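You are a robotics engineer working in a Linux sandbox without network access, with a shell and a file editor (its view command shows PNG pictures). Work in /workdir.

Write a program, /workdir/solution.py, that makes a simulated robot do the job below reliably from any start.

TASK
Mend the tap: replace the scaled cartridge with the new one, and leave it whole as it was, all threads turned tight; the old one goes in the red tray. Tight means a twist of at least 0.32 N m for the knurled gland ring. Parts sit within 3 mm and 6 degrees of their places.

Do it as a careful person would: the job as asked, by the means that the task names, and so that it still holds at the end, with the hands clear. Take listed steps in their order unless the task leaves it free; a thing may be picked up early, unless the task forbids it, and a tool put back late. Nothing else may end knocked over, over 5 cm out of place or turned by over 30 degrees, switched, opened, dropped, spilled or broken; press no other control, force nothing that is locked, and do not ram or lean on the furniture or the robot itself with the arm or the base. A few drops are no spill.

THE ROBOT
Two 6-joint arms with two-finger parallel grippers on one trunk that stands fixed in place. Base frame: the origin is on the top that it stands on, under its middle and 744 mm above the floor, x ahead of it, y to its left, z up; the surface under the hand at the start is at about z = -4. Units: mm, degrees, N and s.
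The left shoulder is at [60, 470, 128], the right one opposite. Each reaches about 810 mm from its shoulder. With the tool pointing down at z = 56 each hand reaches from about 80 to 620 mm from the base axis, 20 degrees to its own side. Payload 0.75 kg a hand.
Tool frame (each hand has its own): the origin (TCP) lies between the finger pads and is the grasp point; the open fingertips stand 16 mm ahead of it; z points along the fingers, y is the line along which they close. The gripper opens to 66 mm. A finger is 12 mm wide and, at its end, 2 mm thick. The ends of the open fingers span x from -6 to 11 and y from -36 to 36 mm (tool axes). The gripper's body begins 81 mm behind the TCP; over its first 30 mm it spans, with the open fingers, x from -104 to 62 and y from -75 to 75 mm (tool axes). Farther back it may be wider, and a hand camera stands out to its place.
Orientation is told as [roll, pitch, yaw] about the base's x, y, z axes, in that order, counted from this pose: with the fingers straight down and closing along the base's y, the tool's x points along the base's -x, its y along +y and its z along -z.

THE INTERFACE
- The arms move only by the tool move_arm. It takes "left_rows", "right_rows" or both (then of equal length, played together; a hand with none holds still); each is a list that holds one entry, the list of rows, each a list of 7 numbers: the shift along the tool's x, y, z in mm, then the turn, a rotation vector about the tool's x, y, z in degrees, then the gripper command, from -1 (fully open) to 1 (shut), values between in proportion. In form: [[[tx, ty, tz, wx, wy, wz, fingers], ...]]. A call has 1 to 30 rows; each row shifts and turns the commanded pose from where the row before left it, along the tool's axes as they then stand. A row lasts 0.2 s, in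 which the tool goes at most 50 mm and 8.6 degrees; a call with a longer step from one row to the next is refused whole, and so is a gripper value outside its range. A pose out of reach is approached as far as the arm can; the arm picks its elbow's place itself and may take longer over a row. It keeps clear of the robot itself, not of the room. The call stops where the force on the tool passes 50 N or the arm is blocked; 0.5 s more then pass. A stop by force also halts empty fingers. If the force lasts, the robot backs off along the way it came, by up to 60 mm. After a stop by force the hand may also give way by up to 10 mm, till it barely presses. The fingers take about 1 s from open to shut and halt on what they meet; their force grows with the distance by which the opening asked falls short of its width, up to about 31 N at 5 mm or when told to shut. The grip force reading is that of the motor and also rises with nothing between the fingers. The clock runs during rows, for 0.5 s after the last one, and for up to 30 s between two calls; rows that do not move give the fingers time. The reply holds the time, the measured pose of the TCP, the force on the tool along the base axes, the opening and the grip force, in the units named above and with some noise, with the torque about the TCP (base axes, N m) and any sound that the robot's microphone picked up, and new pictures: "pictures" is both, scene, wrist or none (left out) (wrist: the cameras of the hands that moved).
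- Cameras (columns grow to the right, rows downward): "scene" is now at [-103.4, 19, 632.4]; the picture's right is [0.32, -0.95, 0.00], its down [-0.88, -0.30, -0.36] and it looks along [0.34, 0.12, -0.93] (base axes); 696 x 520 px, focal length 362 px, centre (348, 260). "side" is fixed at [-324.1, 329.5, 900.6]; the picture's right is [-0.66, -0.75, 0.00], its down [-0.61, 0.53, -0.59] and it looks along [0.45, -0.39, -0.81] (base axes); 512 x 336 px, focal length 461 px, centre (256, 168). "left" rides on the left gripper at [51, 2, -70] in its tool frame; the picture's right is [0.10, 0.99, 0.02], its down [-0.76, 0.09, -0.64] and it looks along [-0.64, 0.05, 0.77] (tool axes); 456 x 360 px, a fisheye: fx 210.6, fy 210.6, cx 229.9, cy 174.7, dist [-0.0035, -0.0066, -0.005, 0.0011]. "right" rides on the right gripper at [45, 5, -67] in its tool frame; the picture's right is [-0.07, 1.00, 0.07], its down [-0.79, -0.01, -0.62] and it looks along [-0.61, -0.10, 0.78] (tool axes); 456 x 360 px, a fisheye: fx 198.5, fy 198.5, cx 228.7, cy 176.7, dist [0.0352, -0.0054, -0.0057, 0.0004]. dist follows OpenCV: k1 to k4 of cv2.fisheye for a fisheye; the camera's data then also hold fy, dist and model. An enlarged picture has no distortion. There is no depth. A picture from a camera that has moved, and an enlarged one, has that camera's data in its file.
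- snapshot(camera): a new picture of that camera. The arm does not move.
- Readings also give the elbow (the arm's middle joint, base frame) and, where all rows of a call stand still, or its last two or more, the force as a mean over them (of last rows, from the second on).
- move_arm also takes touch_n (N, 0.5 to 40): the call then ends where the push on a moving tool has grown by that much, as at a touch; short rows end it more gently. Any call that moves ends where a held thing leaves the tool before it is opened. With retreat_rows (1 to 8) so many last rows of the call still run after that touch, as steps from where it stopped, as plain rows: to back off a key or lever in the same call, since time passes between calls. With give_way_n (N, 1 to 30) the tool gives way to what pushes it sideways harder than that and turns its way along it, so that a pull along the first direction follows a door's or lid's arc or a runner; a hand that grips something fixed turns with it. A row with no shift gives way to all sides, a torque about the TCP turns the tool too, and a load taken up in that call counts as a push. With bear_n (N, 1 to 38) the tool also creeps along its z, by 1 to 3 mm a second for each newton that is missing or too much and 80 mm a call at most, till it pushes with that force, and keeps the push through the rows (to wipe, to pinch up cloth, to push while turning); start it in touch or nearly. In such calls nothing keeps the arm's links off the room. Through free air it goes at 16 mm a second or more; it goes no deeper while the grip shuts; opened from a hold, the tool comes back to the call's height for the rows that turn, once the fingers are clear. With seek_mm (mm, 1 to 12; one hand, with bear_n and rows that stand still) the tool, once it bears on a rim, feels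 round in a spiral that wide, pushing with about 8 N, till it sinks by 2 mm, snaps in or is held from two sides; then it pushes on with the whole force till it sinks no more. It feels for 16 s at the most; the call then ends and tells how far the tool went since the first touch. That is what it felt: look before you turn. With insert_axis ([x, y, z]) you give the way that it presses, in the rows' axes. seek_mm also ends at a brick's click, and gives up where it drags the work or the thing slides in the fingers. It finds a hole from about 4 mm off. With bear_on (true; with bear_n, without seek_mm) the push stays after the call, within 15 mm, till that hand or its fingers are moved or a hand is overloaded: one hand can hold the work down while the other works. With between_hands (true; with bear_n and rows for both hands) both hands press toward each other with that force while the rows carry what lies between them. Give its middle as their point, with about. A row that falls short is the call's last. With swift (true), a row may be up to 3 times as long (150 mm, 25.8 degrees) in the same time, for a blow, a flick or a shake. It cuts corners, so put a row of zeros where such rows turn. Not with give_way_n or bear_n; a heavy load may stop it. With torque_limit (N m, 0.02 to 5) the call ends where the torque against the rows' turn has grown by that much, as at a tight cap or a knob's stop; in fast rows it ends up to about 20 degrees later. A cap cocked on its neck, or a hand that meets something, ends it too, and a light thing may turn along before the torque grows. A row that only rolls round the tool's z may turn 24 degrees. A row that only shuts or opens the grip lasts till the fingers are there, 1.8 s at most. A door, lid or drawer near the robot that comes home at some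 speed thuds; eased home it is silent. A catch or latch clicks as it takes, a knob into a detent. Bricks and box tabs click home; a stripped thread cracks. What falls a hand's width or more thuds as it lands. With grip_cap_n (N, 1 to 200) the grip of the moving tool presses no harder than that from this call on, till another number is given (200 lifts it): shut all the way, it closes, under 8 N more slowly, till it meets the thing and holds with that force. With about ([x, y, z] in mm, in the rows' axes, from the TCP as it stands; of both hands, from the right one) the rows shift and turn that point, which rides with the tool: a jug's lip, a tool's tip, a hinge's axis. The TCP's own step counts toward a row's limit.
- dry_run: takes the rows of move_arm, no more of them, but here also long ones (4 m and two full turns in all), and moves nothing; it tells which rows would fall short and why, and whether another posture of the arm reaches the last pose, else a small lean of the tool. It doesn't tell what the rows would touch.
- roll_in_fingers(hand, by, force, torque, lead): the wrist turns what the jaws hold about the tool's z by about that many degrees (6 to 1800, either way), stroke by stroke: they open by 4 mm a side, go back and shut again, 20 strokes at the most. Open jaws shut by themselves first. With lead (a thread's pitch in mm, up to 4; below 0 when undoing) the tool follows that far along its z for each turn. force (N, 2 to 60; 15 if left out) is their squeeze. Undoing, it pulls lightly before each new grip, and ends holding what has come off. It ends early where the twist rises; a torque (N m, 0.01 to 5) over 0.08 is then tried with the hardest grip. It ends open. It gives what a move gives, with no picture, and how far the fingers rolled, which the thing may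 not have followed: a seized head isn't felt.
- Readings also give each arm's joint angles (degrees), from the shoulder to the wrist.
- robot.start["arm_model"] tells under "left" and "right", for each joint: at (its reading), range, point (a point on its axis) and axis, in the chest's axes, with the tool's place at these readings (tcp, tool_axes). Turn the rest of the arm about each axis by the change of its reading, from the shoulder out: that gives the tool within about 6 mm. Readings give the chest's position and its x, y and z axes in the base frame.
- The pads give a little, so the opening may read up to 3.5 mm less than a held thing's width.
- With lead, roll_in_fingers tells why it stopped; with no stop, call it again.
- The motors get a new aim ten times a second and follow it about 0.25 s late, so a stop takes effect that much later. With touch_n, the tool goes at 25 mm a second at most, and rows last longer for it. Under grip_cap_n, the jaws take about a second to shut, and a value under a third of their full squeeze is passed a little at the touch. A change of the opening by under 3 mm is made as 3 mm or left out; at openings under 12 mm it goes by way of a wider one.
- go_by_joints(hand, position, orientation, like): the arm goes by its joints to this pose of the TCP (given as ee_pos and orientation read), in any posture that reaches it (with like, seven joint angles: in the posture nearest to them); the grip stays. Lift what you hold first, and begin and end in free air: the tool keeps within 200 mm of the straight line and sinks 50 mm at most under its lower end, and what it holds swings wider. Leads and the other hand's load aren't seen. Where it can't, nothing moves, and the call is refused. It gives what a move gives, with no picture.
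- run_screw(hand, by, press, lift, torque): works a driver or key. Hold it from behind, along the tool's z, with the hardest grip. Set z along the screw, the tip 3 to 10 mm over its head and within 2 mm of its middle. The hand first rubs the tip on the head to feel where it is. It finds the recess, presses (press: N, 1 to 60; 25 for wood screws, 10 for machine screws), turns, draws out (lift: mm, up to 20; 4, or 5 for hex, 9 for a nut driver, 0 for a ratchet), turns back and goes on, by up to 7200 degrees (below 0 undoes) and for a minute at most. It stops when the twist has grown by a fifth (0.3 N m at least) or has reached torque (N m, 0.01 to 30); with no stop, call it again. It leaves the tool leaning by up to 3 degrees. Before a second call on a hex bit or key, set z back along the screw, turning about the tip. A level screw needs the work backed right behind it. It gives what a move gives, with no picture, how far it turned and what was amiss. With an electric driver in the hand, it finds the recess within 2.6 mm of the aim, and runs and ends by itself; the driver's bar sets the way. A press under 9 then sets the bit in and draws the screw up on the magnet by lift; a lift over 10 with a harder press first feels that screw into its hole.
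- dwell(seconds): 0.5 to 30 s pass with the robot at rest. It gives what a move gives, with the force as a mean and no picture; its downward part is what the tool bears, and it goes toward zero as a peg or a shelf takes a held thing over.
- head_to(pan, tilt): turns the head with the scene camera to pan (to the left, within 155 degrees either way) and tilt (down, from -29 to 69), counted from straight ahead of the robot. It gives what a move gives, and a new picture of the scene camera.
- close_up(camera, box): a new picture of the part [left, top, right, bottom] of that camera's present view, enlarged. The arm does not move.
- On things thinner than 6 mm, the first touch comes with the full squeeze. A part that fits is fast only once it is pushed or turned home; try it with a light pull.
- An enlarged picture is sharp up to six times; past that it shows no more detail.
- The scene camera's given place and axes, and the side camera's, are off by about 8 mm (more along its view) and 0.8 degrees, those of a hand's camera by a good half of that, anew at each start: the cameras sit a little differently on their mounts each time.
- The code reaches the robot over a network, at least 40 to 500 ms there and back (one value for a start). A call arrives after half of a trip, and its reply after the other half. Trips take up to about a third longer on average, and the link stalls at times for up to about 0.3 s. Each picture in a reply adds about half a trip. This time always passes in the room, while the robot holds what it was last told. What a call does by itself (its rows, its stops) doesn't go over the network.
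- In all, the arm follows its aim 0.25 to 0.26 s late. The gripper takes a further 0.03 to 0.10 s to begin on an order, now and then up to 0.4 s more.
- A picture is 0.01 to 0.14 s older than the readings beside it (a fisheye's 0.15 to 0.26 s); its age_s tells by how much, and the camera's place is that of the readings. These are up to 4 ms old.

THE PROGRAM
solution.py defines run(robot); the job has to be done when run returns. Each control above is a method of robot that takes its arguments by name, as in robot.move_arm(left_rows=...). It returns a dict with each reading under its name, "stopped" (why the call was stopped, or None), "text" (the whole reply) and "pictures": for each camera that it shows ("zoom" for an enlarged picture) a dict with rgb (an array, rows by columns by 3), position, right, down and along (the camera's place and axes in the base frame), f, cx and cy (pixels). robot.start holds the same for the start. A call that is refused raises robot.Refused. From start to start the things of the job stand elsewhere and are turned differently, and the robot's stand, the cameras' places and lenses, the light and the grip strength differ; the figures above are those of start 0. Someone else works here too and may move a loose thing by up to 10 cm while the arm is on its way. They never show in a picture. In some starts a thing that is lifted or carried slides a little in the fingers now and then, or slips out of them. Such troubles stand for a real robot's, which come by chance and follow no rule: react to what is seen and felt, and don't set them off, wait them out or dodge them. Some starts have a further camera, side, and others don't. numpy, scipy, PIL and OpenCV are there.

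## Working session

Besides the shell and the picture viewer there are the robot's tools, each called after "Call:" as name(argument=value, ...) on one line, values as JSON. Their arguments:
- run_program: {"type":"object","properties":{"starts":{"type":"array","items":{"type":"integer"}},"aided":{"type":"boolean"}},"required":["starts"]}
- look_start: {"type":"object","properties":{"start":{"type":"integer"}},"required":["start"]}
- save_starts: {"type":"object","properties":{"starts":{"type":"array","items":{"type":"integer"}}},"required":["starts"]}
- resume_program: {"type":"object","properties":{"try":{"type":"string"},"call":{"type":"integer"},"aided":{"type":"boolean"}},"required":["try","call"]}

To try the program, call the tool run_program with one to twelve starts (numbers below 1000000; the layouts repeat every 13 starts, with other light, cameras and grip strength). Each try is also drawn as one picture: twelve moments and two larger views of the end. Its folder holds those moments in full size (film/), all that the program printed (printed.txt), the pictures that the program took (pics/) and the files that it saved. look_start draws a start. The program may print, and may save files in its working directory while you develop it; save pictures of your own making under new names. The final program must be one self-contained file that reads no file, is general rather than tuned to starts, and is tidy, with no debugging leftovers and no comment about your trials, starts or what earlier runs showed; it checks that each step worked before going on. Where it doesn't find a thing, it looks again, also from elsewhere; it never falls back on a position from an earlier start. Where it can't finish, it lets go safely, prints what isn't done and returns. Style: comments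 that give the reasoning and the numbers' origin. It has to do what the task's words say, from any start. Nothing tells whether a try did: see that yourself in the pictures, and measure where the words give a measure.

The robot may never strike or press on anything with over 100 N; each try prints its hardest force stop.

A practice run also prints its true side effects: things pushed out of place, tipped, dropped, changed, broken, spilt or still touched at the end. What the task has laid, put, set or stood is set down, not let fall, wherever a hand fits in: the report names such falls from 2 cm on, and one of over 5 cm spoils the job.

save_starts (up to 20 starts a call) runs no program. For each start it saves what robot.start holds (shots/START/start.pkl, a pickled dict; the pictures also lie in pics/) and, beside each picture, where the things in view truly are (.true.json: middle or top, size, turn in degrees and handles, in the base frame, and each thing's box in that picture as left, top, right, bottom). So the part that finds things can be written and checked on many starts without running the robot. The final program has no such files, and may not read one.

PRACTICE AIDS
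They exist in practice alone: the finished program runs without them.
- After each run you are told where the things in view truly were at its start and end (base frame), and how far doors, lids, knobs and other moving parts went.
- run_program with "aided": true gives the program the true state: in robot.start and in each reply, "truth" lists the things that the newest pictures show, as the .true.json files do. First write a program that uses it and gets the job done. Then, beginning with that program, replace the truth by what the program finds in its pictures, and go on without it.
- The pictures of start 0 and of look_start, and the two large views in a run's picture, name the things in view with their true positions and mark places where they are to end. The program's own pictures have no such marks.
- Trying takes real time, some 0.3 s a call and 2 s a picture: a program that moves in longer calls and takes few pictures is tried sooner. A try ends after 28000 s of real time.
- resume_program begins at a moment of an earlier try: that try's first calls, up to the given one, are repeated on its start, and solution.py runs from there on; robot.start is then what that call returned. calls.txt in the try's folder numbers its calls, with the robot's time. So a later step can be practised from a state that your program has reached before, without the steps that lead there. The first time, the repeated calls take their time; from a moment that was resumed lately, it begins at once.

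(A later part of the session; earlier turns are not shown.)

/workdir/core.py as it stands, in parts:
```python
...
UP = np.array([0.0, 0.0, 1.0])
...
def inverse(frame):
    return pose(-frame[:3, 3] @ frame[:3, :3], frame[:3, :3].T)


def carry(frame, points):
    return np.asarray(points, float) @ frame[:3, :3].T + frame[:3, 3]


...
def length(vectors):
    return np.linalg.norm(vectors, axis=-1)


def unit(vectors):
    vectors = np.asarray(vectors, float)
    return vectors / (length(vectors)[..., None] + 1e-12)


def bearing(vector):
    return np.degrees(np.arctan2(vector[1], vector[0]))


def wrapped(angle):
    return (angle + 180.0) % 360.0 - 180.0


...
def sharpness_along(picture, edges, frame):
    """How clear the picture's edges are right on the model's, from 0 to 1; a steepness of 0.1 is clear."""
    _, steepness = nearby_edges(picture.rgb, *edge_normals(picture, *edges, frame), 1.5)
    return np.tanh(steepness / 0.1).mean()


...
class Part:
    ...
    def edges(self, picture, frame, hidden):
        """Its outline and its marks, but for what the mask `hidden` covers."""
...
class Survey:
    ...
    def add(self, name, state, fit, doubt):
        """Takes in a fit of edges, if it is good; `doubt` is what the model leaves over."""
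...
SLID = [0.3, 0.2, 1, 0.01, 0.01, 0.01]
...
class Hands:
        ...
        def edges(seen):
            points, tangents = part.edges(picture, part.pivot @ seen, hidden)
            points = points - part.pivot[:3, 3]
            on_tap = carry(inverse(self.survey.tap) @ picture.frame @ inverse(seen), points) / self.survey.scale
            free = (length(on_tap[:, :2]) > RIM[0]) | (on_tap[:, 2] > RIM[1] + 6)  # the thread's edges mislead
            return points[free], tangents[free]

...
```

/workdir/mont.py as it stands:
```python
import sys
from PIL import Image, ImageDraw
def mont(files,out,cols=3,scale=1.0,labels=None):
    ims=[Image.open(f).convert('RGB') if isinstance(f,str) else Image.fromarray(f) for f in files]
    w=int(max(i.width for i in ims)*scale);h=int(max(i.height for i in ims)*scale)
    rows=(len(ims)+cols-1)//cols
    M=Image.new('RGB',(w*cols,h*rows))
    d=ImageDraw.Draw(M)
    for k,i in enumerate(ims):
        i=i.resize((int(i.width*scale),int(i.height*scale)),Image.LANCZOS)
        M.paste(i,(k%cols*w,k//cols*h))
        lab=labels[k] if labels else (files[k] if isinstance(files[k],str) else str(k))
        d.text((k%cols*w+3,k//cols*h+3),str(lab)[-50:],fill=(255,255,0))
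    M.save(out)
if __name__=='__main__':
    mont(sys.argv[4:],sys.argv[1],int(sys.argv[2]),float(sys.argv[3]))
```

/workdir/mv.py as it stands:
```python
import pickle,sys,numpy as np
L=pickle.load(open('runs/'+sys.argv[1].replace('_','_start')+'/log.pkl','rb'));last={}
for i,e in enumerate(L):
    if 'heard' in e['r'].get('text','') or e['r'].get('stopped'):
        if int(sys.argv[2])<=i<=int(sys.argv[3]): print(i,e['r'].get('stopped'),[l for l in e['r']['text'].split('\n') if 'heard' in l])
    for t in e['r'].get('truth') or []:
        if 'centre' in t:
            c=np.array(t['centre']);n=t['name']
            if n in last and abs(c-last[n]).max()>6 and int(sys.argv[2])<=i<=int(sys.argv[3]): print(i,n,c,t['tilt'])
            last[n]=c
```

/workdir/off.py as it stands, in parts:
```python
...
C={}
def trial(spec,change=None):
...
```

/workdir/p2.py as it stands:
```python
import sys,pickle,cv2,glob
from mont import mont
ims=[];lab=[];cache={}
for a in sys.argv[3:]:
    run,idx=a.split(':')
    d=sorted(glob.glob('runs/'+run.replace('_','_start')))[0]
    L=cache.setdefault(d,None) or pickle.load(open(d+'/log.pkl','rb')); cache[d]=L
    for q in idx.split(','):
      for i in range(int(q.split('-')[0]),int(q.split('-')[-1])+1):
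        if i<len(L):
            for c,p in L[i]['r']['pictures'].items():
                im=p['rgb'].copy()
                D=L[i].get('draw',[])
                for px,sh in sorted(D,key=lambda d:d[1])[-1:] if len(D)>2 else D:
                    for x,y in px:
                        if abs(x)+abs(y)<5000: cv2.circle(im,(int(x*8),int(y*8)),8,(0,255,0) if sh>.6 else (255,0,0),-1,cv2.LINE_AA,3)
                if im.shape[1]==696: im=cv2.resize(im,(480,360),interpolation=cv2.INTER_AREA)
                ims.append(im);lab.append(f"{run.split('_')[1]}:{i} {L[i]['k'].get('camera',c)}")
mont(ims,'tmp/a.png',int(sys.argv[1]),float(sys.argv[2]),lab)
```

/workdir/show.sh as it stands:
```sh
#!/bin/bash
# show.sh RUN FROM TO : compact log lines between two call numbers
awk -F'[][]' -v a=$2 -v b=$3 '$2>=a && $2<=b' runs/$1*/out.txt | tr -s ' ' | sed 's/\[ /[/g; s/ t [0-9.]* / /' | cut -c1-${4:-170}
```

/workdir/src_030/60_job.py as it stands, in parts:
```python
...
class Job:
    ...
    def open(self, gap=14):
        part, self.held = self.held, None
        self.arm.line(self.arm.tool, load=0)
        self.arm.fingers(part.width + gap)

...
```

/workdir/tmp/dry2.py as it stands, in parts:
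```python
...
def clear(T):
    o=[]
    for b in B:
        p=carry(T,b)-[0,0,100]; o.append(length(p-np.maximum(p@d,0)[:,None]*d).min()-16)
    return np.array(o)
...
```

Call:
run_program(starts=[3003,3005,3007,3010,3011,3012,3013,3014,3015,3016,3019,3022], aided=true)

```text
start 3003: the program ran to its end; ended at 847 s after 554 calls; force stops 0; side effects: none; picture: runs/088_start3003/film.png
truly, at the start (base frame, mm): new cartridge middle [110.0, -191.0, 28.0], turned -107.0 degrees; knurled gland ring middle [111.0, -55.0, 96.0], turned -99.0 degrees; blue tap knob middle [111.0, -55.0, 129.0], turned -99.0 degrees; red tray top [151.0, 264.0, 0.0], turned -98.0 degrees; leaflet middle [316.0, -243.0, 121.0], turned -82.0 degrees; red tray middle [151.0, 264.0, 11.0], turned -98.0 degrees
truly, at the end (base frame, mm): new cartridge middle [111.0, -56.0, 100.0], turned -74.0 degrees; knurled gland ring middle [27.0, -269.0, 19.0], turned 97.0 degrees; blue tap knob middle [19.0, -173.0, 8.0], turned -84.0 degrees; scaled cartridge middle [149.0, 261.0, 32.0], turned -170.0 degrees; red tray top [151.0, 264.0, 0.0], turned -98.0 degrees; leaflet middle [316.0, -243.0, 121.0], turned -82.0 degrees; red tray middle [151.0, 264.0, 11.0], turned -98.0 degrees
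507 screw_ring Trouble: the gland ring is not where it was
518 screw_ring Trouble: the gland ring is not where it was
529 screw_ring Trouble: the gland ring is not where it was
540 screw_ring Trouble: the gland ring is not where it was
551 screw_ring Trouble: the gland ring is not where it was
Not done: screw the gland ring tight; press the knob on; leave the old cartridge in the red tray

start 3005: the program ran to its end; ended at 997 s after 602 calls; force stops 0; side effects: none; picture: runs/088_start3005/film.png
truly, at the start (base frame, mm): new cartridge middle [158.0, -313.0, 22.0], turned -94.0 degrees; knurled gland ring middle [137.0, -90.0, 88.0], turned 109.0 degrees; blue tap knob middle [137.0, -90.0, 119.0], turned -81.0 degrees; red tray top [48.0, 228.0, -6.0], turned -111.0 degrees; leaflet middle [358.0, -244.0, 125.0], turned -69.0 degrees
truly, at the end (base frame, mm): new cartridge middle [137.0, -90.0, 91.0], turned -74.0 degrees; knurled gland ring middle [40.0, -276.0, 13.0], turned -85.0 degrees; blue tap knob middle [106.0, -223.0, 2.0], turned -50.0 degrees; scaled cartridge middle [43.0, 226.0, 26.0], turned -98.0 degrees; red tray top [48.0, 228.0, -6.0], turned -111.0 degrees; leaflet middle [358.0, -244.0, 125.0], turned -69.0 degrees; red tray middle [48.0, 228.0, 5.0], turned -111.0 degrees
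507 screw_ring Trouble: the gland ring is not where it was
518 screw_ring Trouble: the gland ring is not where it was
554 screw_ring Trouble: the gland ring is not where it was
565 screw_ring Trouble: the gland ring is not where it was
599 screw_ring Trouble: the gland ring is not where it was
Not done: screw the gland ring tight; press the knob on; leave the old cartridge in the red tray

start 3007: the program ran to its end; ended at 859 s after 533 calls; force stops 0; side effects: none; picture: runs/088_start3007/film.png
truly, at the start (base frame, mm): new cartridge middle [5.0, -339.0, 23.0], turned -99.0 degrees; knurled gland ring middle [114.0, -108.0, 90.0], turned -91.0 degrees; blue tap knob middle [114.0, -108.0, 122.0], turned -91.0 degrees; red tray top [110.0, 204.0, -5.0], turned -86.0 degrees; leaflet middle [342.0, -169.0, 121.0], turned -84.0 degrees
truly, at the end (base frame, mm): new cartridge middle [114.0, -109.0, 94.0], turned -129.0 degrees; knurled gland ring middle [-19.0, -283.0, 13.0], turned 112.0 degrees; blue tap knob middle [55.0, -233.0, 3.0], turned -71.0 degrees; scaled cartridge middle [106.0, 203.0, 27.0], turned 95.0 degrees; red tray top [111.0, 204.0, -5.0], turned -86.0 degrees; leaflet middle [342.0, -169.0, 121.0], turned -84.0 degrees; red tray middle [111.0, 204.0, 6.0], turned -86.0 degrees
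477 screw_ring Trouble: the gland ring is not where it was
490 screw_ring Trouble: the gland ring is not where it was
503 screw_ring Trouble: the gland ring is not where it was
516 screw_ring Trouble: the gland ring is not where it was
529 screw_ring Trouble: the gland ring is not where it was
Not done: screw the gland ring tight; press the knob on; leave the old cartridge in the red tray

start 3010: the program ran to its end; ended at 912 s after 517 calls; force stops 0; side effects: none; picture: runs/088_start3010/film.png
truly, at the start (base frame, mm): new cartridge middle [145.0, -345.0, 28.0], turned -105.0 degrees; knurled gland ring middle [130.0, -104.0, 96.0], turned -88.0 degrees; blue tap knob middle [130.0, -104.0, 129.0], turned -88.0 degrees; red tray top [188.0, 110.0, -1.0], turned -100.0 degrees; leaflet middle [363.0, -194.0, 123.0], turned -70.0 degrees
truly, at the end (base frame, mm): new cartridge middle [131.0, -105.0, 101.0], turned -81.0 degrees; knurled gland ring middle [3.0, -297.0, 19.0], turned 104.0 degrees; blue tap knob middle [12.0, -176.0, 9.0], turned -67.0 degrees; scaled cartridge middle [185.0, 110.0, 32.0], turned -65.0 degrees; red tray top [188.0, 110.0, -1.0], turned -100.0 degrees; leaflet middle [363.0, -194.0, 123.0], turned -70.0 degrees; red tray middle [188.0, 110.0, 10.0], turned -100.0 degrees
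461 screw_ring Trouble: the gland ring is not where it was
474 screw_ring Trouble: the gland ring is not where it was
487 screw_ring Trouble: the gland ring is not where it was
500 screw_ring Trouble: the gland ring is not where it was
513 screw_ring Trouble: the gland ring is not where it was
Not done: screw the gland ring tight; press the knob on; leave the old cartridge in the red tray

start 3011: the program ran to its end; ended at 860 s after 543 calls; force stops 0; side effects: none; picture: runs/088_start3011/film.png
truly, at the start (base frame, mm): new cartridge middle [141.0, -292.0, 24.0], turned -99.0 degrees; knurled gland ring middle [119.0, -126.0, 89.0], turned 15.0 degrees; blue tap knob middle [119.0, -126.0, 119.0], turned -90.0 degrees; red tray top [80.0, 201.0, -3.0], turned -50.0 degrees; leaflet middle [379.0, -126.0, 123.0], turned -105.0 degrees
truly, at the end (base frame, mm): 
454 screw_ring Trouble: the gland ring is not where it was
475 screw_ring Trouble: the right arm fell short
496 screw_ring Trouble: the right arm fell short
517 screw_ring Trouble: the right arm fell short
538 screw_ring Trouble: the right arm fell short
Not done: screw the gland ring tight; press the knob on; leave the old cartridge in the red tray

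start 3012: the program ran to its end; ended at 1150 s after 725 calls; force stops 0; side effects: none; picture: runs/088_start3012/film.png
truly, at the start (base frame, mm): new cartridge middle [63.0, -52.0, 26.0], turned -111.0 degrees; knurled gland ring middle [93.0, 119.0, 92.0], turned -154.0 degrees; blue tap knob middle [93.0, 119.0, 122.0], turned -105.0 degrees; red tray top [248.0, 371.0, -1.0], turned -137.0 degrees; red tray middle [248.0, 371.0, 11.0], turned -137.0 degrees
truly, at the end (base frame, mm): new cartridge middle [93.0, 118.0, 93.0], turned 163.0 degrees; knurled gland ring middle [93.0, 119.0, 90.0], turned 10.0 degrees; blue tap knob middle [93.0, 119.0, 122.0], turned -146.0 degrees; scaled cartridge middle [245.0, 369.0, 30.0], turned 70.0 degrees; red tray top [248.0, 371.0, -1.0], turned -137.0 degrees; red tray middle [248.0, 371.0, 11.0], turned -137.0 degrees; leaflet middle [311.0, -90.0, 122.0], turned -95.0 degrees
(overturn: the gland ring is not where it was )
337 screw_ring Trouble: the left arm fell short
348 screw_ring Trouble: the gland ring has left the fingers
The tap is mended.

start 3013: the program ran to its end; ended at 733 s after 527 calls; force stops 0; side effects: none; picture: runs/088_start3013/film.png
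truly, at the start (base frame, mm): new cartridge middle [98.0, -253.0, 26.0], turned -66.0 degrees; knurled gland ring middle [139.0, -104.0, 92.0], turned -123.0 degrees; blue tap knob middle [139.0, -104.0, 122.0], turned -86.0 degrees; red tray top [125.0, 226.0, -1.0], turned -115.0 degrees; red tray middle [125.0, 226.0, 11.0], turned -115.0 degrees
truly, at the end (base frame, mm): new cartridge middle [139.0, -105.0, 95.0], turned -88.0 degrees; knurled gland ring middle [11.0, -196.0, 18.0], turned 99.0 degrees; blue tap knob middle [57.0, -121.0, 7.0], turned -65.0 degrees; scaled cartridge middle [121.0, 221.0, 30.0], turned -46.0 degrees; red tray top [125.0, 226.0, -1.0], turned -115.0 degrees; red tray middle [125.0, 226.0, 11.0], turned -115.0 degrees; leaflet middle [437.0, -69.0, 131.0], turned -69.0 degrees
471 screw_ring Trouble: the gland ring is not where it was
484 screw_ring Trouble: the gland ring is not where it was
497 screw_ring Trouble: the gland ring is not where it was
510 screw_ring Trouble: the gland ring is not where it was
523 screw_ring Trouble: the gland ring is not where it was
Not done: screw the gland ring tight; press the knob on; leave the old cartridge in the red tray

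start 3014: the program ran to its end; ended at 1427 s after 853 calls; force stops 0; side effects: none; picture: runs/088_start3014/film.png
truly, at the start (base frame, mm): new cartridge middle [177.0, -262.0, 30.0], turned -100.0 degrees; knurled gland ring middle [139.0, -121.0, 100.0], turned -27.0 degrees; blue tap knob middle [139.0, -121.0, 131.0], turned -88.0 degrees; red tray top [58.0, 172.0, 2.0], turned -86.0 degrees; leaflet middle [359.0, -267.0, 131.0], turned -89.0 degrees
truly, at the end (base frame, mm): new cartridge middle [140.0, -121.0, 101.0], turned -161.0 degrees; knurled gland ring middle [139.0, -121.0, 98.0], turned -64.0 degrees; blue tap knob middle [139.0, -121.0, 131.0], turned -60.0 degrees; scaled cartridge middle [51.0, 168.0, 34.0], turned 100.0 degrees; red tray top [58.0, 172.0, 2.0], turned -86.0 degrees; leaflet middle [359.0, -267.0, 131.0], turned -89.0 degrees
454 screw_ring Trouble: stopped in row 7 (right hand): the held thing left the tool; the commanded pose is now the measured one
The tap is mended.

start 3015: the program ran to its end; ended at 1107 s after 773 calls; force stops 0; side effects: none; picture: runs/088_start3015/film.png
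truly, at the start (base frame, mm): new cartridge middle [127.0, -345.0, 32.0], turned -115.0 degrees; knurled gland ring middle [128.0, -122.0, 100.0], turned -2.0 degrees; blue tap knob middle [128.0, -122.0, 132.0], turned -93.0 degrees; red tray top [128.0, 156.0, 3.0], turned -61.0 degrees; leaflet middle [401.0, -256.0, 136.0], turned -109.0 degrees
truly, at the end (base frame, mm): new cartridge middle [128.0, -122.0, 102.0], turned -98.0 degrees; knurled gland ring middle [128.0, -122.0, 100.0], turned -5.0 degrees; blue tap knob middle [128.0, -122.0, 132.0], turned -37.0 degrees; scaled cartridge middle [123.0, 155.0, 36.0], turned 92.0 degrees; red tray top [128.0, 156.0, 3.0], turned -61.0 degrees; leaflet middle [401.0, -256.0, 136.0], turned -109.0 degrees; red tray middle [128.0, 156.0, 14.0], turned -61.0 degrees
(overturn: the gland ring is not where it was )
The tap is mended.

start 3016: the program ran to its end; ended at 989 s after 562 calls; force stops 0; side effects: none; picture: runs/088_start3016/film.png
truly, at the start (base frame, mm): new cartridge middle [110.0, -192.0, 28.0], turned -107.0 degrees; knurled gland ring middle [111.0, -55.0, 96.0], turned -99.0 degrees; blue tap knob middle [111.0, -55.0, 129.0], turned -99.0 degrees; red tray top [151.0, 264.0, 0.0], turned -98.0 degrees; leaflet middle [316.0, -243.0, 121.0], turned -82.0 degrees; red tray middle [151.0, 264.0, 11.0], turned -98.0 degrees
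truly, at the end (base frame, mm): new cartridge middle [111.0, -55.0, 100.0], turned -74.0 degrees; knurled gland ring middle [26.0, -264.0, 19.0], turned 96.0 degrees; blue tap knob middle [20.0, -167.0, 8.0], turned -84.0 degrees; scaled cartridge middle [148.0, 260.0, 32.0], turned 1.0 degrees; red tray top [151.0, 263.0, 0.0], turned -98.0 degrees; leaflet middle [316.0, -243.0, 121.0], turned -82.0 degrees; red tray middle [151.0, 263.0, 11.0], turned -98.0 degrees
495 screw_ring Trouble: the gland ring is not where it was
507 screw_ring Trouble: the gland ring is not where it was
520 screw_ring Trouble: the gland ring is not where it was
545 screw_ring Trouble: the gland ring is not where it was
558 screw_ring Trouble: the gland ring is not where it was
Not done: screw the gland ring tight; press the knob on; leave the old cartridge in the red tray

start 3019: the program ran to its end; ended at 1256 s after 876 calls; force stops 0; side effects: none; picture: runs/088_start3019/film.png
truly, at the start (base frame, mm): new cartridge middle [49.0, -226.0, 31.0], turned -108.0 degrees; knurled gland ring middle [119.0, -40.0, 99.0], turned -63.0 degrees; blue tap knob middle [119.0, -40.0, 130.0], turned -97.0 degrees; red tray top [80.0, 187.0, 4.0], turned -81.0 degrees; leaflet middle [324.0, -73.0, 126.0], turned -104.0 degrees
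truly, at the end (base frame, mm): new cartridge middle [118.0, -40.0, 101.0], turned -120.0 degrees; knurled gland ring middle [119.0, -40.0, 98.0], turned 22.0 degrees; blue tap knob middle [119.0, -40.0, 130.0], turned -72.0 degrees; scaled cartridge middle [78.0, 188.0, 35.0], turned 53.0 degrees; red tray top [80.0, 187.0, 4.0], turned -81.0 degrees; leaflet middle [324.0, -73.0, 126.0], turned -104.0 degrees; red tray middle [80.0, 187.0, 15.0], turned -81.0 degrees
The tap is mended.

start 3022: the program ran to its end; ended at 1536 s after 986 calls; force stops 0; side effects: none; picture: runs/088_start3022/film.png
truly, at the start (base frame, mm): new cartridge middle [140.0, -357.0, 21.0], turned -61.0 degrees; knurled gland ring middle [116.0, -125.0, 87.0], turned -90.0 degrees; blue tap knob middle [116.0, -125.0, 118.0], turned -90.0 degrees; red tray top [92.0, 191.0, -5.0], turned -84.0 degrees; leaflet middle [369.0, -219.0, 133.0], turned -107.0 degrees
truly, at the end (base frame, mm): new cartridge middle [116.0, -126.0, 89.0], turned -36.0 degrees; knurled gland ring middle [116.0, -125.0, 87.0], turned 57.0 degrees; blue tap knob middle [116.0, -125.0, 118.0], turned -169.0 degrees; scaled cartridge middle [89.0, 191.0, 26.0], turned 87.0 degrees; red tray top [92.0, 191.0, -5.0], turned -84.0 degrees; leaflet middle [369.0, -219.0, 133.0], turned -107.0 degrees; red tray middle [92.0, 191.0, 6.0], turned -84.0 degrees
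456 screw_ring Trouble: the gland ring is not where it was
924 push_knob Trouble: the knob has toppled
The tap is mended.
```

```bash
cd /workdir && python3 p2.py 4 0.55 088_3003:507 088_3005:507 088_3007:477 088_3010:461 088_3013:471 088_3016:495 088_3011:454 088_3022:456; ./show.sh 088_start3003 508 518 170 | grep -v TRUTH; ./show.sh 088_start3011 456 476 200 | grep -v TRUTH;
```

```text
[509] r [276.2 -389.7 331.2] [-0.1 0.2 20.2] F [-6.3 -1.9 -9.7] Tz 0.02 w 60.8 0.1
[510] r [276.3 -389.8 331.2] [-0.1 0.2 20.1] F [-1.6 0.2 -3.7] Tz 0.01 w 60.8 0.0
[512] mouth facing 0.91 sharp 0.22 False
[512] mouth facing -0.9 sharp 0.29 True
[512] SEE loose ring share 0.62 moved [-1.31 1.01 0.09] [7.23 -0.49] centre [35.3 -268. 22.5] tilt 89.5 ([27.0, -269.0, 19.0], 90)
[514] r [276.3 -389.9 331.2] [-0.1 0.2 20.1] F [-3. -0.3 -3.3] Tz 0.04 w 60.8 0.1
[517] r [34.1 -269.6 183.3] [-0.1 -0.1 7.9] F [0.4 10. 5.8] Tz 0.02 w 60.8 0.0
[518] mouth facing 0.97 sharp 0.36 False
[518] mouth facing -0.97 sharp 0.36 True
[518] SEE loose ring share 0.14 moved [10.06 1.03 -0.3 ] [0. -0.21] centre [45.3 -267. 5.6] tilt 0.2 ([27.0, -269.0, 19.0], 90)
[518] TROUBLE the gland ring is not where it was ['f', 'screw_ring', 'bring', 'stand_up']
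[518] ===== screw_ring
[457] r [272.3 -391. 334.8] [-0. -1. 19.8] F [-3.5 0.1 -9.1] Tz -0.02 w 65.8 0.1
[458] r [272.6 -392.1 334.8] [-0. -1. 19.6] F [-2.2 0.6 -4.8] Tz -0.08 w 65.8 0.0
[460] SEE loose ring share 0.0 moved [0. 0. 0.] [0. 0.] centre [1.4 -164.7 5.6] tilt 0.0
[461] mouth facing 0.98 sharp 0.88 True
[461] mouth facing -0.98 sharp 0.88 False
[461] SEE loose ring share 0.83 moved [-1.1 -1.5 1.18] [-0.19 0.31] centre [-13.9 -97.3 4.4] tilt 179.6
[463] r [272.6 -392.1 334.8] [-0. -1. 19.6] F [-1.7 0.6 -4.8] Tz -0.08 w 65.8 0.0
[466] r [-21.1 -129.8 221.6] [-6.7 13.8 -175.1] F [-0.8 0.6 6.3] Tz -0.16 w 65.8 0.0
[467] r [-17.3 -98.5 182.8] [-0.1 20. -149. ] F [-1. 2.6 6. ] Tz -0.24 w 65.8 0.0
[468] mouth facing 1.0 sharp 0.99 True
[468] mouth facing -1.0 sharp 0.99 False
[468] SEE loose ring share 0.98 moved [-2.24 -0.59 2.64] [-0.01 -0.3 ] centre [-11.6 -97.9 2.9] tilt 179.7
[469] r [-17.3 -98.5 182.8] [-0.1 20. -149. ] F [0. 1.5 6.5] Tz -0.23 w 65.8 0.1
[471] r [-15.9 -99. 181.6] [0.2 32.1 -159. ] F [4.9 -7.5 -2.4] Tz 0.06 w 65.8 0.0
[472] r [-18.2 -99.7 92.4] [0.1 32.1 -158.8] F [-1.5 1.8 6.6] Tz -0.29 w 65.8 0.0
[473] mouth facing -1.0 sharp 1.0 False
[473] SEE loose ring share 0.99 moved [1.08 -0.37 2.38] [-0.01 -0.03] centre [-10.7 -97.2 3.2] tilt 180.0
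[474] r [-17.7 -98.3 61. ] [0.1 31.7 -158.9] F [-2.6 2.2 5.7] Tz -0.24 w 65.8 0.2 right hand out of reach, approached as far as the arm can: row 4 (row 4: the arm would meet the robot's body; short by
[475] r [-17.4 -98.4 60.3] [0.2 31.7 -159. ] F [0. -0.4 4. ] Tz -0.01 w 65.8 0.0
[475] TROUBLE the right arm fell short ['f', 'screw_ring', 'bring', 'stand_up']
[476] r [-17.8 -98.6 175.9] [1.1 31.6 -158.5] F [1. 0.4 -8.1] Tz 0.22 w 65.8 0.0
[476] ===== screw_ring
```

View /workdir/tmp/a.png

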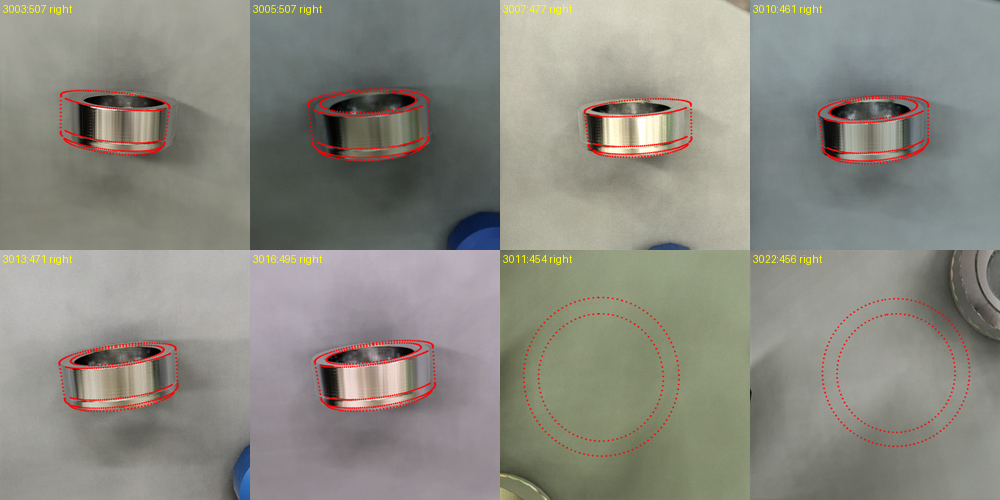

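```bash
cd /workdir && cat > dirs.py <<'E'
import pickle,glob
from off import *
import core
_fe=core.fit_edges;G=[]
def fe(pic,im,edges,frame,*a):
    o=_fe(pic,im,edges,frame,*a)
    if o[2]: 
        F=pic.frame@inverse(o[0]);G.append((round(float(sharpness_along(pic,edges(o[0]),o[0])),2),round(float(o[2]),2),int(np.degrees(np.arccos(np.clip(F[2,2],-1,1)))),int(bearing(F[:3,2])),round(float(unit(o[0][:3,3])[2]),2)))
    return o
core.fit_edges=fe
for d in sorted(glob.glob('runs/088*/log.pkl')):
    L=pickle.load(open(d,'rb'));C[d[:-8]]=L;seen=set();held=None
    for i,e in enumerate(L):
        t=[q for q in e['r'].get('truth') or [] if 'ring' in q['name']]
        if 'see' in e and 'ring' in e['see'][0] and e['see'][4]==SLID: held=bearing(e['see'][2][:3,2])
        if 'see' in e and 'ring' in e['see'][0] and t and 70<t[0]['tilt']<110 and e['k']['camera']=='scene' and length((carry(e['see'][2],UP*12)-t[0]['centre'])[:2])<20 and held not in seen:
            seen.add(held)
            G.clear();o=trial(d[5:-8].replace('start','')+':%d'%i);G.sort(reverse=True)
            print(o[0],'true %d'%held,'now',*o[1:3],G[0],next((g for g in G if abs(wrapped(g[3]-G[0][3]))>90 and 45<g[2]<135),None))
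    C.clear()
E
python3 dirs.py; python3 mv.py 088_3012 250 380;  ./show.sh 088_start3012 318 350 170 | grep -v "TRUTH\|mouth"
```

```text
088_3003:412 true -57 now [0.68] tilt 90 dir 168 (0.69, 0.7, 88, 168, 0.4) (0.45, 0.31, 91, -15, -0.4)
088_3003:501 true 7 now [0.64] tilt 90 dir 7 (0.76, 0.65, 89, 7, -0.14) (0.47, 0.26, 89, -166, 0.12)
088_3005:477 true 4 now [0.1] FAIL (0.67, 0.51, 89, 4, -0.16) (0.53, 0.39, 89, -175, 0.17)
088_3007:470 true 22 now [0.76] tilt 90 dir 22 (0.79, 0.76, 89, 22, 0.06) (0.45, 0.28, 90, -153, -0.08)
088_3010:454 true 14 now [0.65] tilt 90 dir 14 (0.75, 0.7, 89, 14, -0.04) (0.51, 0.5, 89, -165, 0.05)
088_3013:464 true 10 now [0.65] tilt 90 dir 9 (0.7, 0.65, 89, 9, -0.11) (0.43, 0.29, 90, -166, 0.09)
088_3014:505 true -35 now [0.68] tilt 90 dir -36 (0.76, 0.68, 89, -36, -0.53) (0.64, 0.52, 89, 144, 0.55)
088_3015:417 true -28 now [0.71] tilt 90 dir -28 (0.79, 0.7, 89, -28, -0.47) (0.66, 0.58, 89, 151, 0.48)
088_3016:400 true -139 now [0.64] tilt 90 dir 168 (0.7, 0.65, 89, 168, 0.38) (0.45, 0.29, 91, -14, -0.39)
088_3016:488 true 5 now [0.63] tilt 90 dir 6 (0.76, 0.63, 90, 6, -0.13) (0.55, 0.38, 90, -175, 0.14)
088_3019:381 true -40 now [0.68] tilt 90 dir 168 (0.73, 0.68, 89, 168, 0.38) (0.56, 0.41, 90, -11, -0.38)
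088_3019:509 true 24 now [0.73] tilt 90 dir 23 (0.78, 0.75, 89, 23, 0.08) (0.55, 0.45, 91, -155, -0.1)
088_3022:402 true 101 now [0.6] tilt 90 dir -167 (0.66, 0.6, 90, -167, 0.07) (0.5, 0.37, 89, 8, -0.1)
088_3022:525 true -24 now [0.69] tilt 90 dir -24 (0.73, 0.69, 89, -24, -0.46) (0.63, 0.46, 89, 156, 0.47)
257 new cartridge [ 63. -53.  34.] 1
259 new cartridge [ 62. -54. 155.] 2
261 new cartridge [ 95. 120. 164.] 1
264 new cartridge [ 92. 118. 137.] 1
266 new cartridge [ 92. 119. 128.] 1
314 knurled gland ring [-9. 89.  3.] 0
338 stopped in row 7 (left hand): the held thing left the tool; the commanded pose is now the measured one []
374 knurled gland ring [-10.  88.  10.] 1
376 knurled gland ring [ -8.  89. 167.] 2
378 knurled gland ring [126. 252. 319.] 31
379 knurled gland ring [274. 396. 316.] 31
[318] l [273.8 390.8 333.1] [-0.2 -0.3 -19.7] F [9. -2.8 10.1] Tz -0.05 w 65.6 0.1
[319] l [273.3 391.2 331.6] [-0. 0. -19.5] F [10.7 -4.2 10.9] Tz -0.03 w 65.6 0.2
[321] SEE loose ring share 0.04 moved [10.69 -6.35 -0.01] [-0.08 -0.09] centre [-41.8 106.8 7.7] tilt 0.1 ([-9.0, 89.0, 3.0], 0)
[322] SEE loose ring share 0.71 moved [-0.46 -0.32 0.41] [0.24 -0.22] centre [-4.7 86.9 7.8] tilt 0.3 ([-9.0, 89.0, 3.0], 0)
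[324] l [273.3 391.2 331.5] [-0. 0. -19.5] F [9.6 -3.9 10.9] Tz 0.03 w 65.6 0.0
[326] l [-15.7 133. 224.3] [11.1 19.3 175.6] F [-1. -1.4 6.3] Tz 0.19 w 65.6 0.0
[327] l [-10.3 92.6 183.5] [-0.5 29.8 140.1] F [-1.6 -0.2 6.1] Tz 0.25 w 65.6 0.1
[328] l [-9.3 91.5 94.5] [-0.4 30. 140.4] F [-2.2 -3. 6.9] Tz 0.19 w 65.6 0.1
[329] SEE loose ring share 0.52 moved [-0.87 -1.43 -5.15] [-0.22 0.08] centre [-3.1 87.4 2.2] tilt 0.2 ([-9.0, 89.0, 3.0], 0)
[330] l [-7.6 91.9 46.3] [-0. 29.8 140.5] F [-3. -3.1 5.3] Tz 0.19 w 65.6 0.0
[331] SEE loose ring share 0.48 moved [0.03 0.62 -4.9 ] [-0.07 -0.19] centre [-3.5 86.9 2.5] tilt 0.2 ([-9.0, 89.0, 3.0], 0)
[332] l [-7.2 91.9 21.1] [-0.2 29.8 140.3] F [-2.3 -3.8 6.1] Tz 0.2 w 65.6 0.2
[333] l [-7.2 90.3 15. ] [-0.1 30. 140.5] F [3.1 3.8 5.6] Tz 0.24 w 65.6 0.2
[334] SEE loose ring share 0.65 moved [0.01 0.52 -4.78] [-0.01 -0.23] centre [-3.8 86.5 2.6] tilt 0.2 ([-9.0, 89.0, 3.0], 0)
[335] l [-8.2 89.1 15.3] [0.5 30. 140.7] F [0.9 -1. 4.2] Tz 0.06 w 44.0 33.3
[336] l [-9.7 87.9 18.8] [0. 29.8 140.3] F [1. 1.4 -11.3] Tz -0.2 w 44.0 32.6 left hand out of reach, approached as far as the arm can: row 4 (row 4: the arm would meet t
[337] l [-9.3 88.2 18.1] [0.1 29.7 140.5] F [0. -0.6 3.3] Tz -0.05 w 44.0 32.8
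[337] TROUBLE the left arm fell short ['f', 'screw_ring', 'bring', 'fetch']
[338] l [-9.9 88.3 89.7] [0.1 29.8 140.2] F [-0.6 -3.4 0.4] Tz 0.1 w 0.0 25.9 stopped in row 7 (left hand): the held thing left the tool; the commanded pose is now the me
[338] ===== screw_ring
[339] l [-10.9 86.7 190.2] [1.3 30.2 140.3] F [1.2 -0.2 -10.3] Tz -0.17 w 0.0 26.2
[341] l [194.2 285.5 337.9] [-0.9 -2. -53.7] F [2.7 -4.8 6. ] Tz -0.01 w 0.0 25.5
[342] l [274.1 392.4 338.4] [-1. -2. -19.6] F [-0.8 -0.9 0.7] Tz 0.01 w 0.0 25.6
[343] l [273.9 393. 338.3] [0. -1.9 -19.7] F [1.8 1.6 0.3] Tz -0.09 w 0.0 26.5
[346] l [228.4 190.6 182.2] [0.4 30.5 -98.3] F [-5.2 14.1 -3.3] Tz 0.13 w 0.0 26.5
[348] l [226.7 190.6 34.3] [0.5 30.1 -98.1] F [1. -3.1 5.3] Tz 0.08 w 0.0 26.0
[348] TROUBLE the gland ring has left the fingers ['f', 'screw_ring', 'bring', 'set_down']
[349] l [226.6 190.6 34.2] [0.5 30.1 -98.1] F [-0.8 3.3 1.1] Tz 0.0 w 0.0 26.5
[350] l [226.9 190.5 34.3] [0.6 30.1 -98.1] F [-1.3 3. 2.1] Tz 0.02 w 58.4 0.1
```

```bash
cd /workdir && python3 mv.py 088_3012 376 730 | grep -B3 -A2 leaflet; ./show.sh 088_start3012 376 420 120 | grep -v "TRUTH\|mouth" | awk 'NR<14 || NR%3==0'
```

```text
603 blue tap knob [ 68. 237. 319.] 151
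604 blue tap knob [255. 208. 172.] 98
606 blue tap knob [251. 207.  37.] 98
606 leaflet [305. -88. 122.] 0
608 blue tap knob [252. 206.  22.] 98
643 blue tap knob [250. 204.  24.] 84
[376] l [-6.3 91. 180.7] [-1.6 29.1 119.5] F [0.8 -0.3 -10.1] Tz -0.14 w 44.4 33.2
[378] l [128.1 251.6 335.6] [0. -1.1 -73.1] F [2.1 -11.6 9.6] Tz -0.02 w 44.0 30.8
[379] l [274.8 391.7 334.7] [-0.1 -1. -20.4] F [4.1 -2.5 -2.1] Tz 0.04 w 43.6 30.9
[380] l [274.5 391.8 334.7] [-0.1 -0.9 -20.3] F [1.3 -1.3 -5.2] Tz -0.01 w 43.6 31.1
[383] l [-58. 111.3 182.6] [-0.4 29.9 -167.6] F [6.1 13.3 -4. ] Tz 0.2 w 43.6 31.8
[385] l [-58.2 109. 39.1] [-0.1 29.8 -167.6] F [-2.4 -3.5 4.5] Tz 0.19 w 43.6 30.6
[386] SEE held ring share 0.64 moved [-1.22 0.09 -0.06] [-0. 0.] centre [-52.2 110.4 26.6] tilt 0.2 ([-57.0, 112.0, 25.0
[387] l [-58.2 109.5 23.6] [-0.2 29.8 -167.3] F [-2.3 -3.4 4. ] Tz 0.13 w 43.6 31.8
[388] l [-57.5 109.8 21.9] [0.1 29.8 -167.4] F [-2.9 -5.9 2.5] Tz 0.15 w 43.6 31.3
[389] l [-57.5 109.7 20.5] [0.1 29.8 -167.3] F [2.9 2.7 3.5] Tz 0.0 w 43.6 31.0
[390] l [-57.6 109.6 19.7] [0.2 29.8 -167.2] F [0.9 -0.6 4.6] Tz 0.1 w 43.6 31.3
[391] l [-58.7 109.8 18.4] [0.4 29.8 -167. ] F [-1.1 -3.5 4.6] Tz 0.08 w 43.6 31.1
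[392] l [-58.7 109.9 18.2] [0.3 29.8 -167.2] F [-1.9 -3. 3.3] Tz 0.1 w 43.6 31.0
[394] l [-59.4 110.1 16.9] [0.1 29.5 -167.3] F [-0.6 -2.4 9.7] Tz 0.11 w 43.6 31.3
[397] l [-59.6 110.1 16.7] [0.1 29.5 -167.6] F [-1.3 -0.2 1.3] Tz -0.01 w 58.8 0.1
[401] l [-51.7 111.8 183.3] [-0. 0.1 122.3] F [-5.7 -15. 2.9] Tz 0.04 w 65.6 0.0
[404] l [-53.1 110.5 49.8] [0.1 0.2 122.6] F [-0.1 -3.9 6.3] Tz 0.04 w 65.6 0.0
[407] l [-53.8 110.7 17. ] [0. 0.2 122.5] F [-1.3 -3.3 6.6] Tz 0.09 w 65.6 0.2
[410] l [-53.6 111.2 24.9] [-0.2 -0.1 122.4] F [0. -2.5 -10.1] Tz -0.02 w 44.0 33.1
[414] l [98.1 117.1 184. ] [0.1 0. -84.6] F [2.2 -17.3 2.6] Tz 0.03 w 44.0 33.1
[417] SEE held ring share 0.83 moved [-0.04 0.07 0.04] [0. -0.] centre [97.9 117.7 171.2] tilt 0.2 ([94.0, 120.0, 168.0]
[420] l [98. 116.9 136.6] [-0.2 0.2 65.9] F [1.5 -1.5 6.9] Tz 0.02 w 44.0 33.1
```

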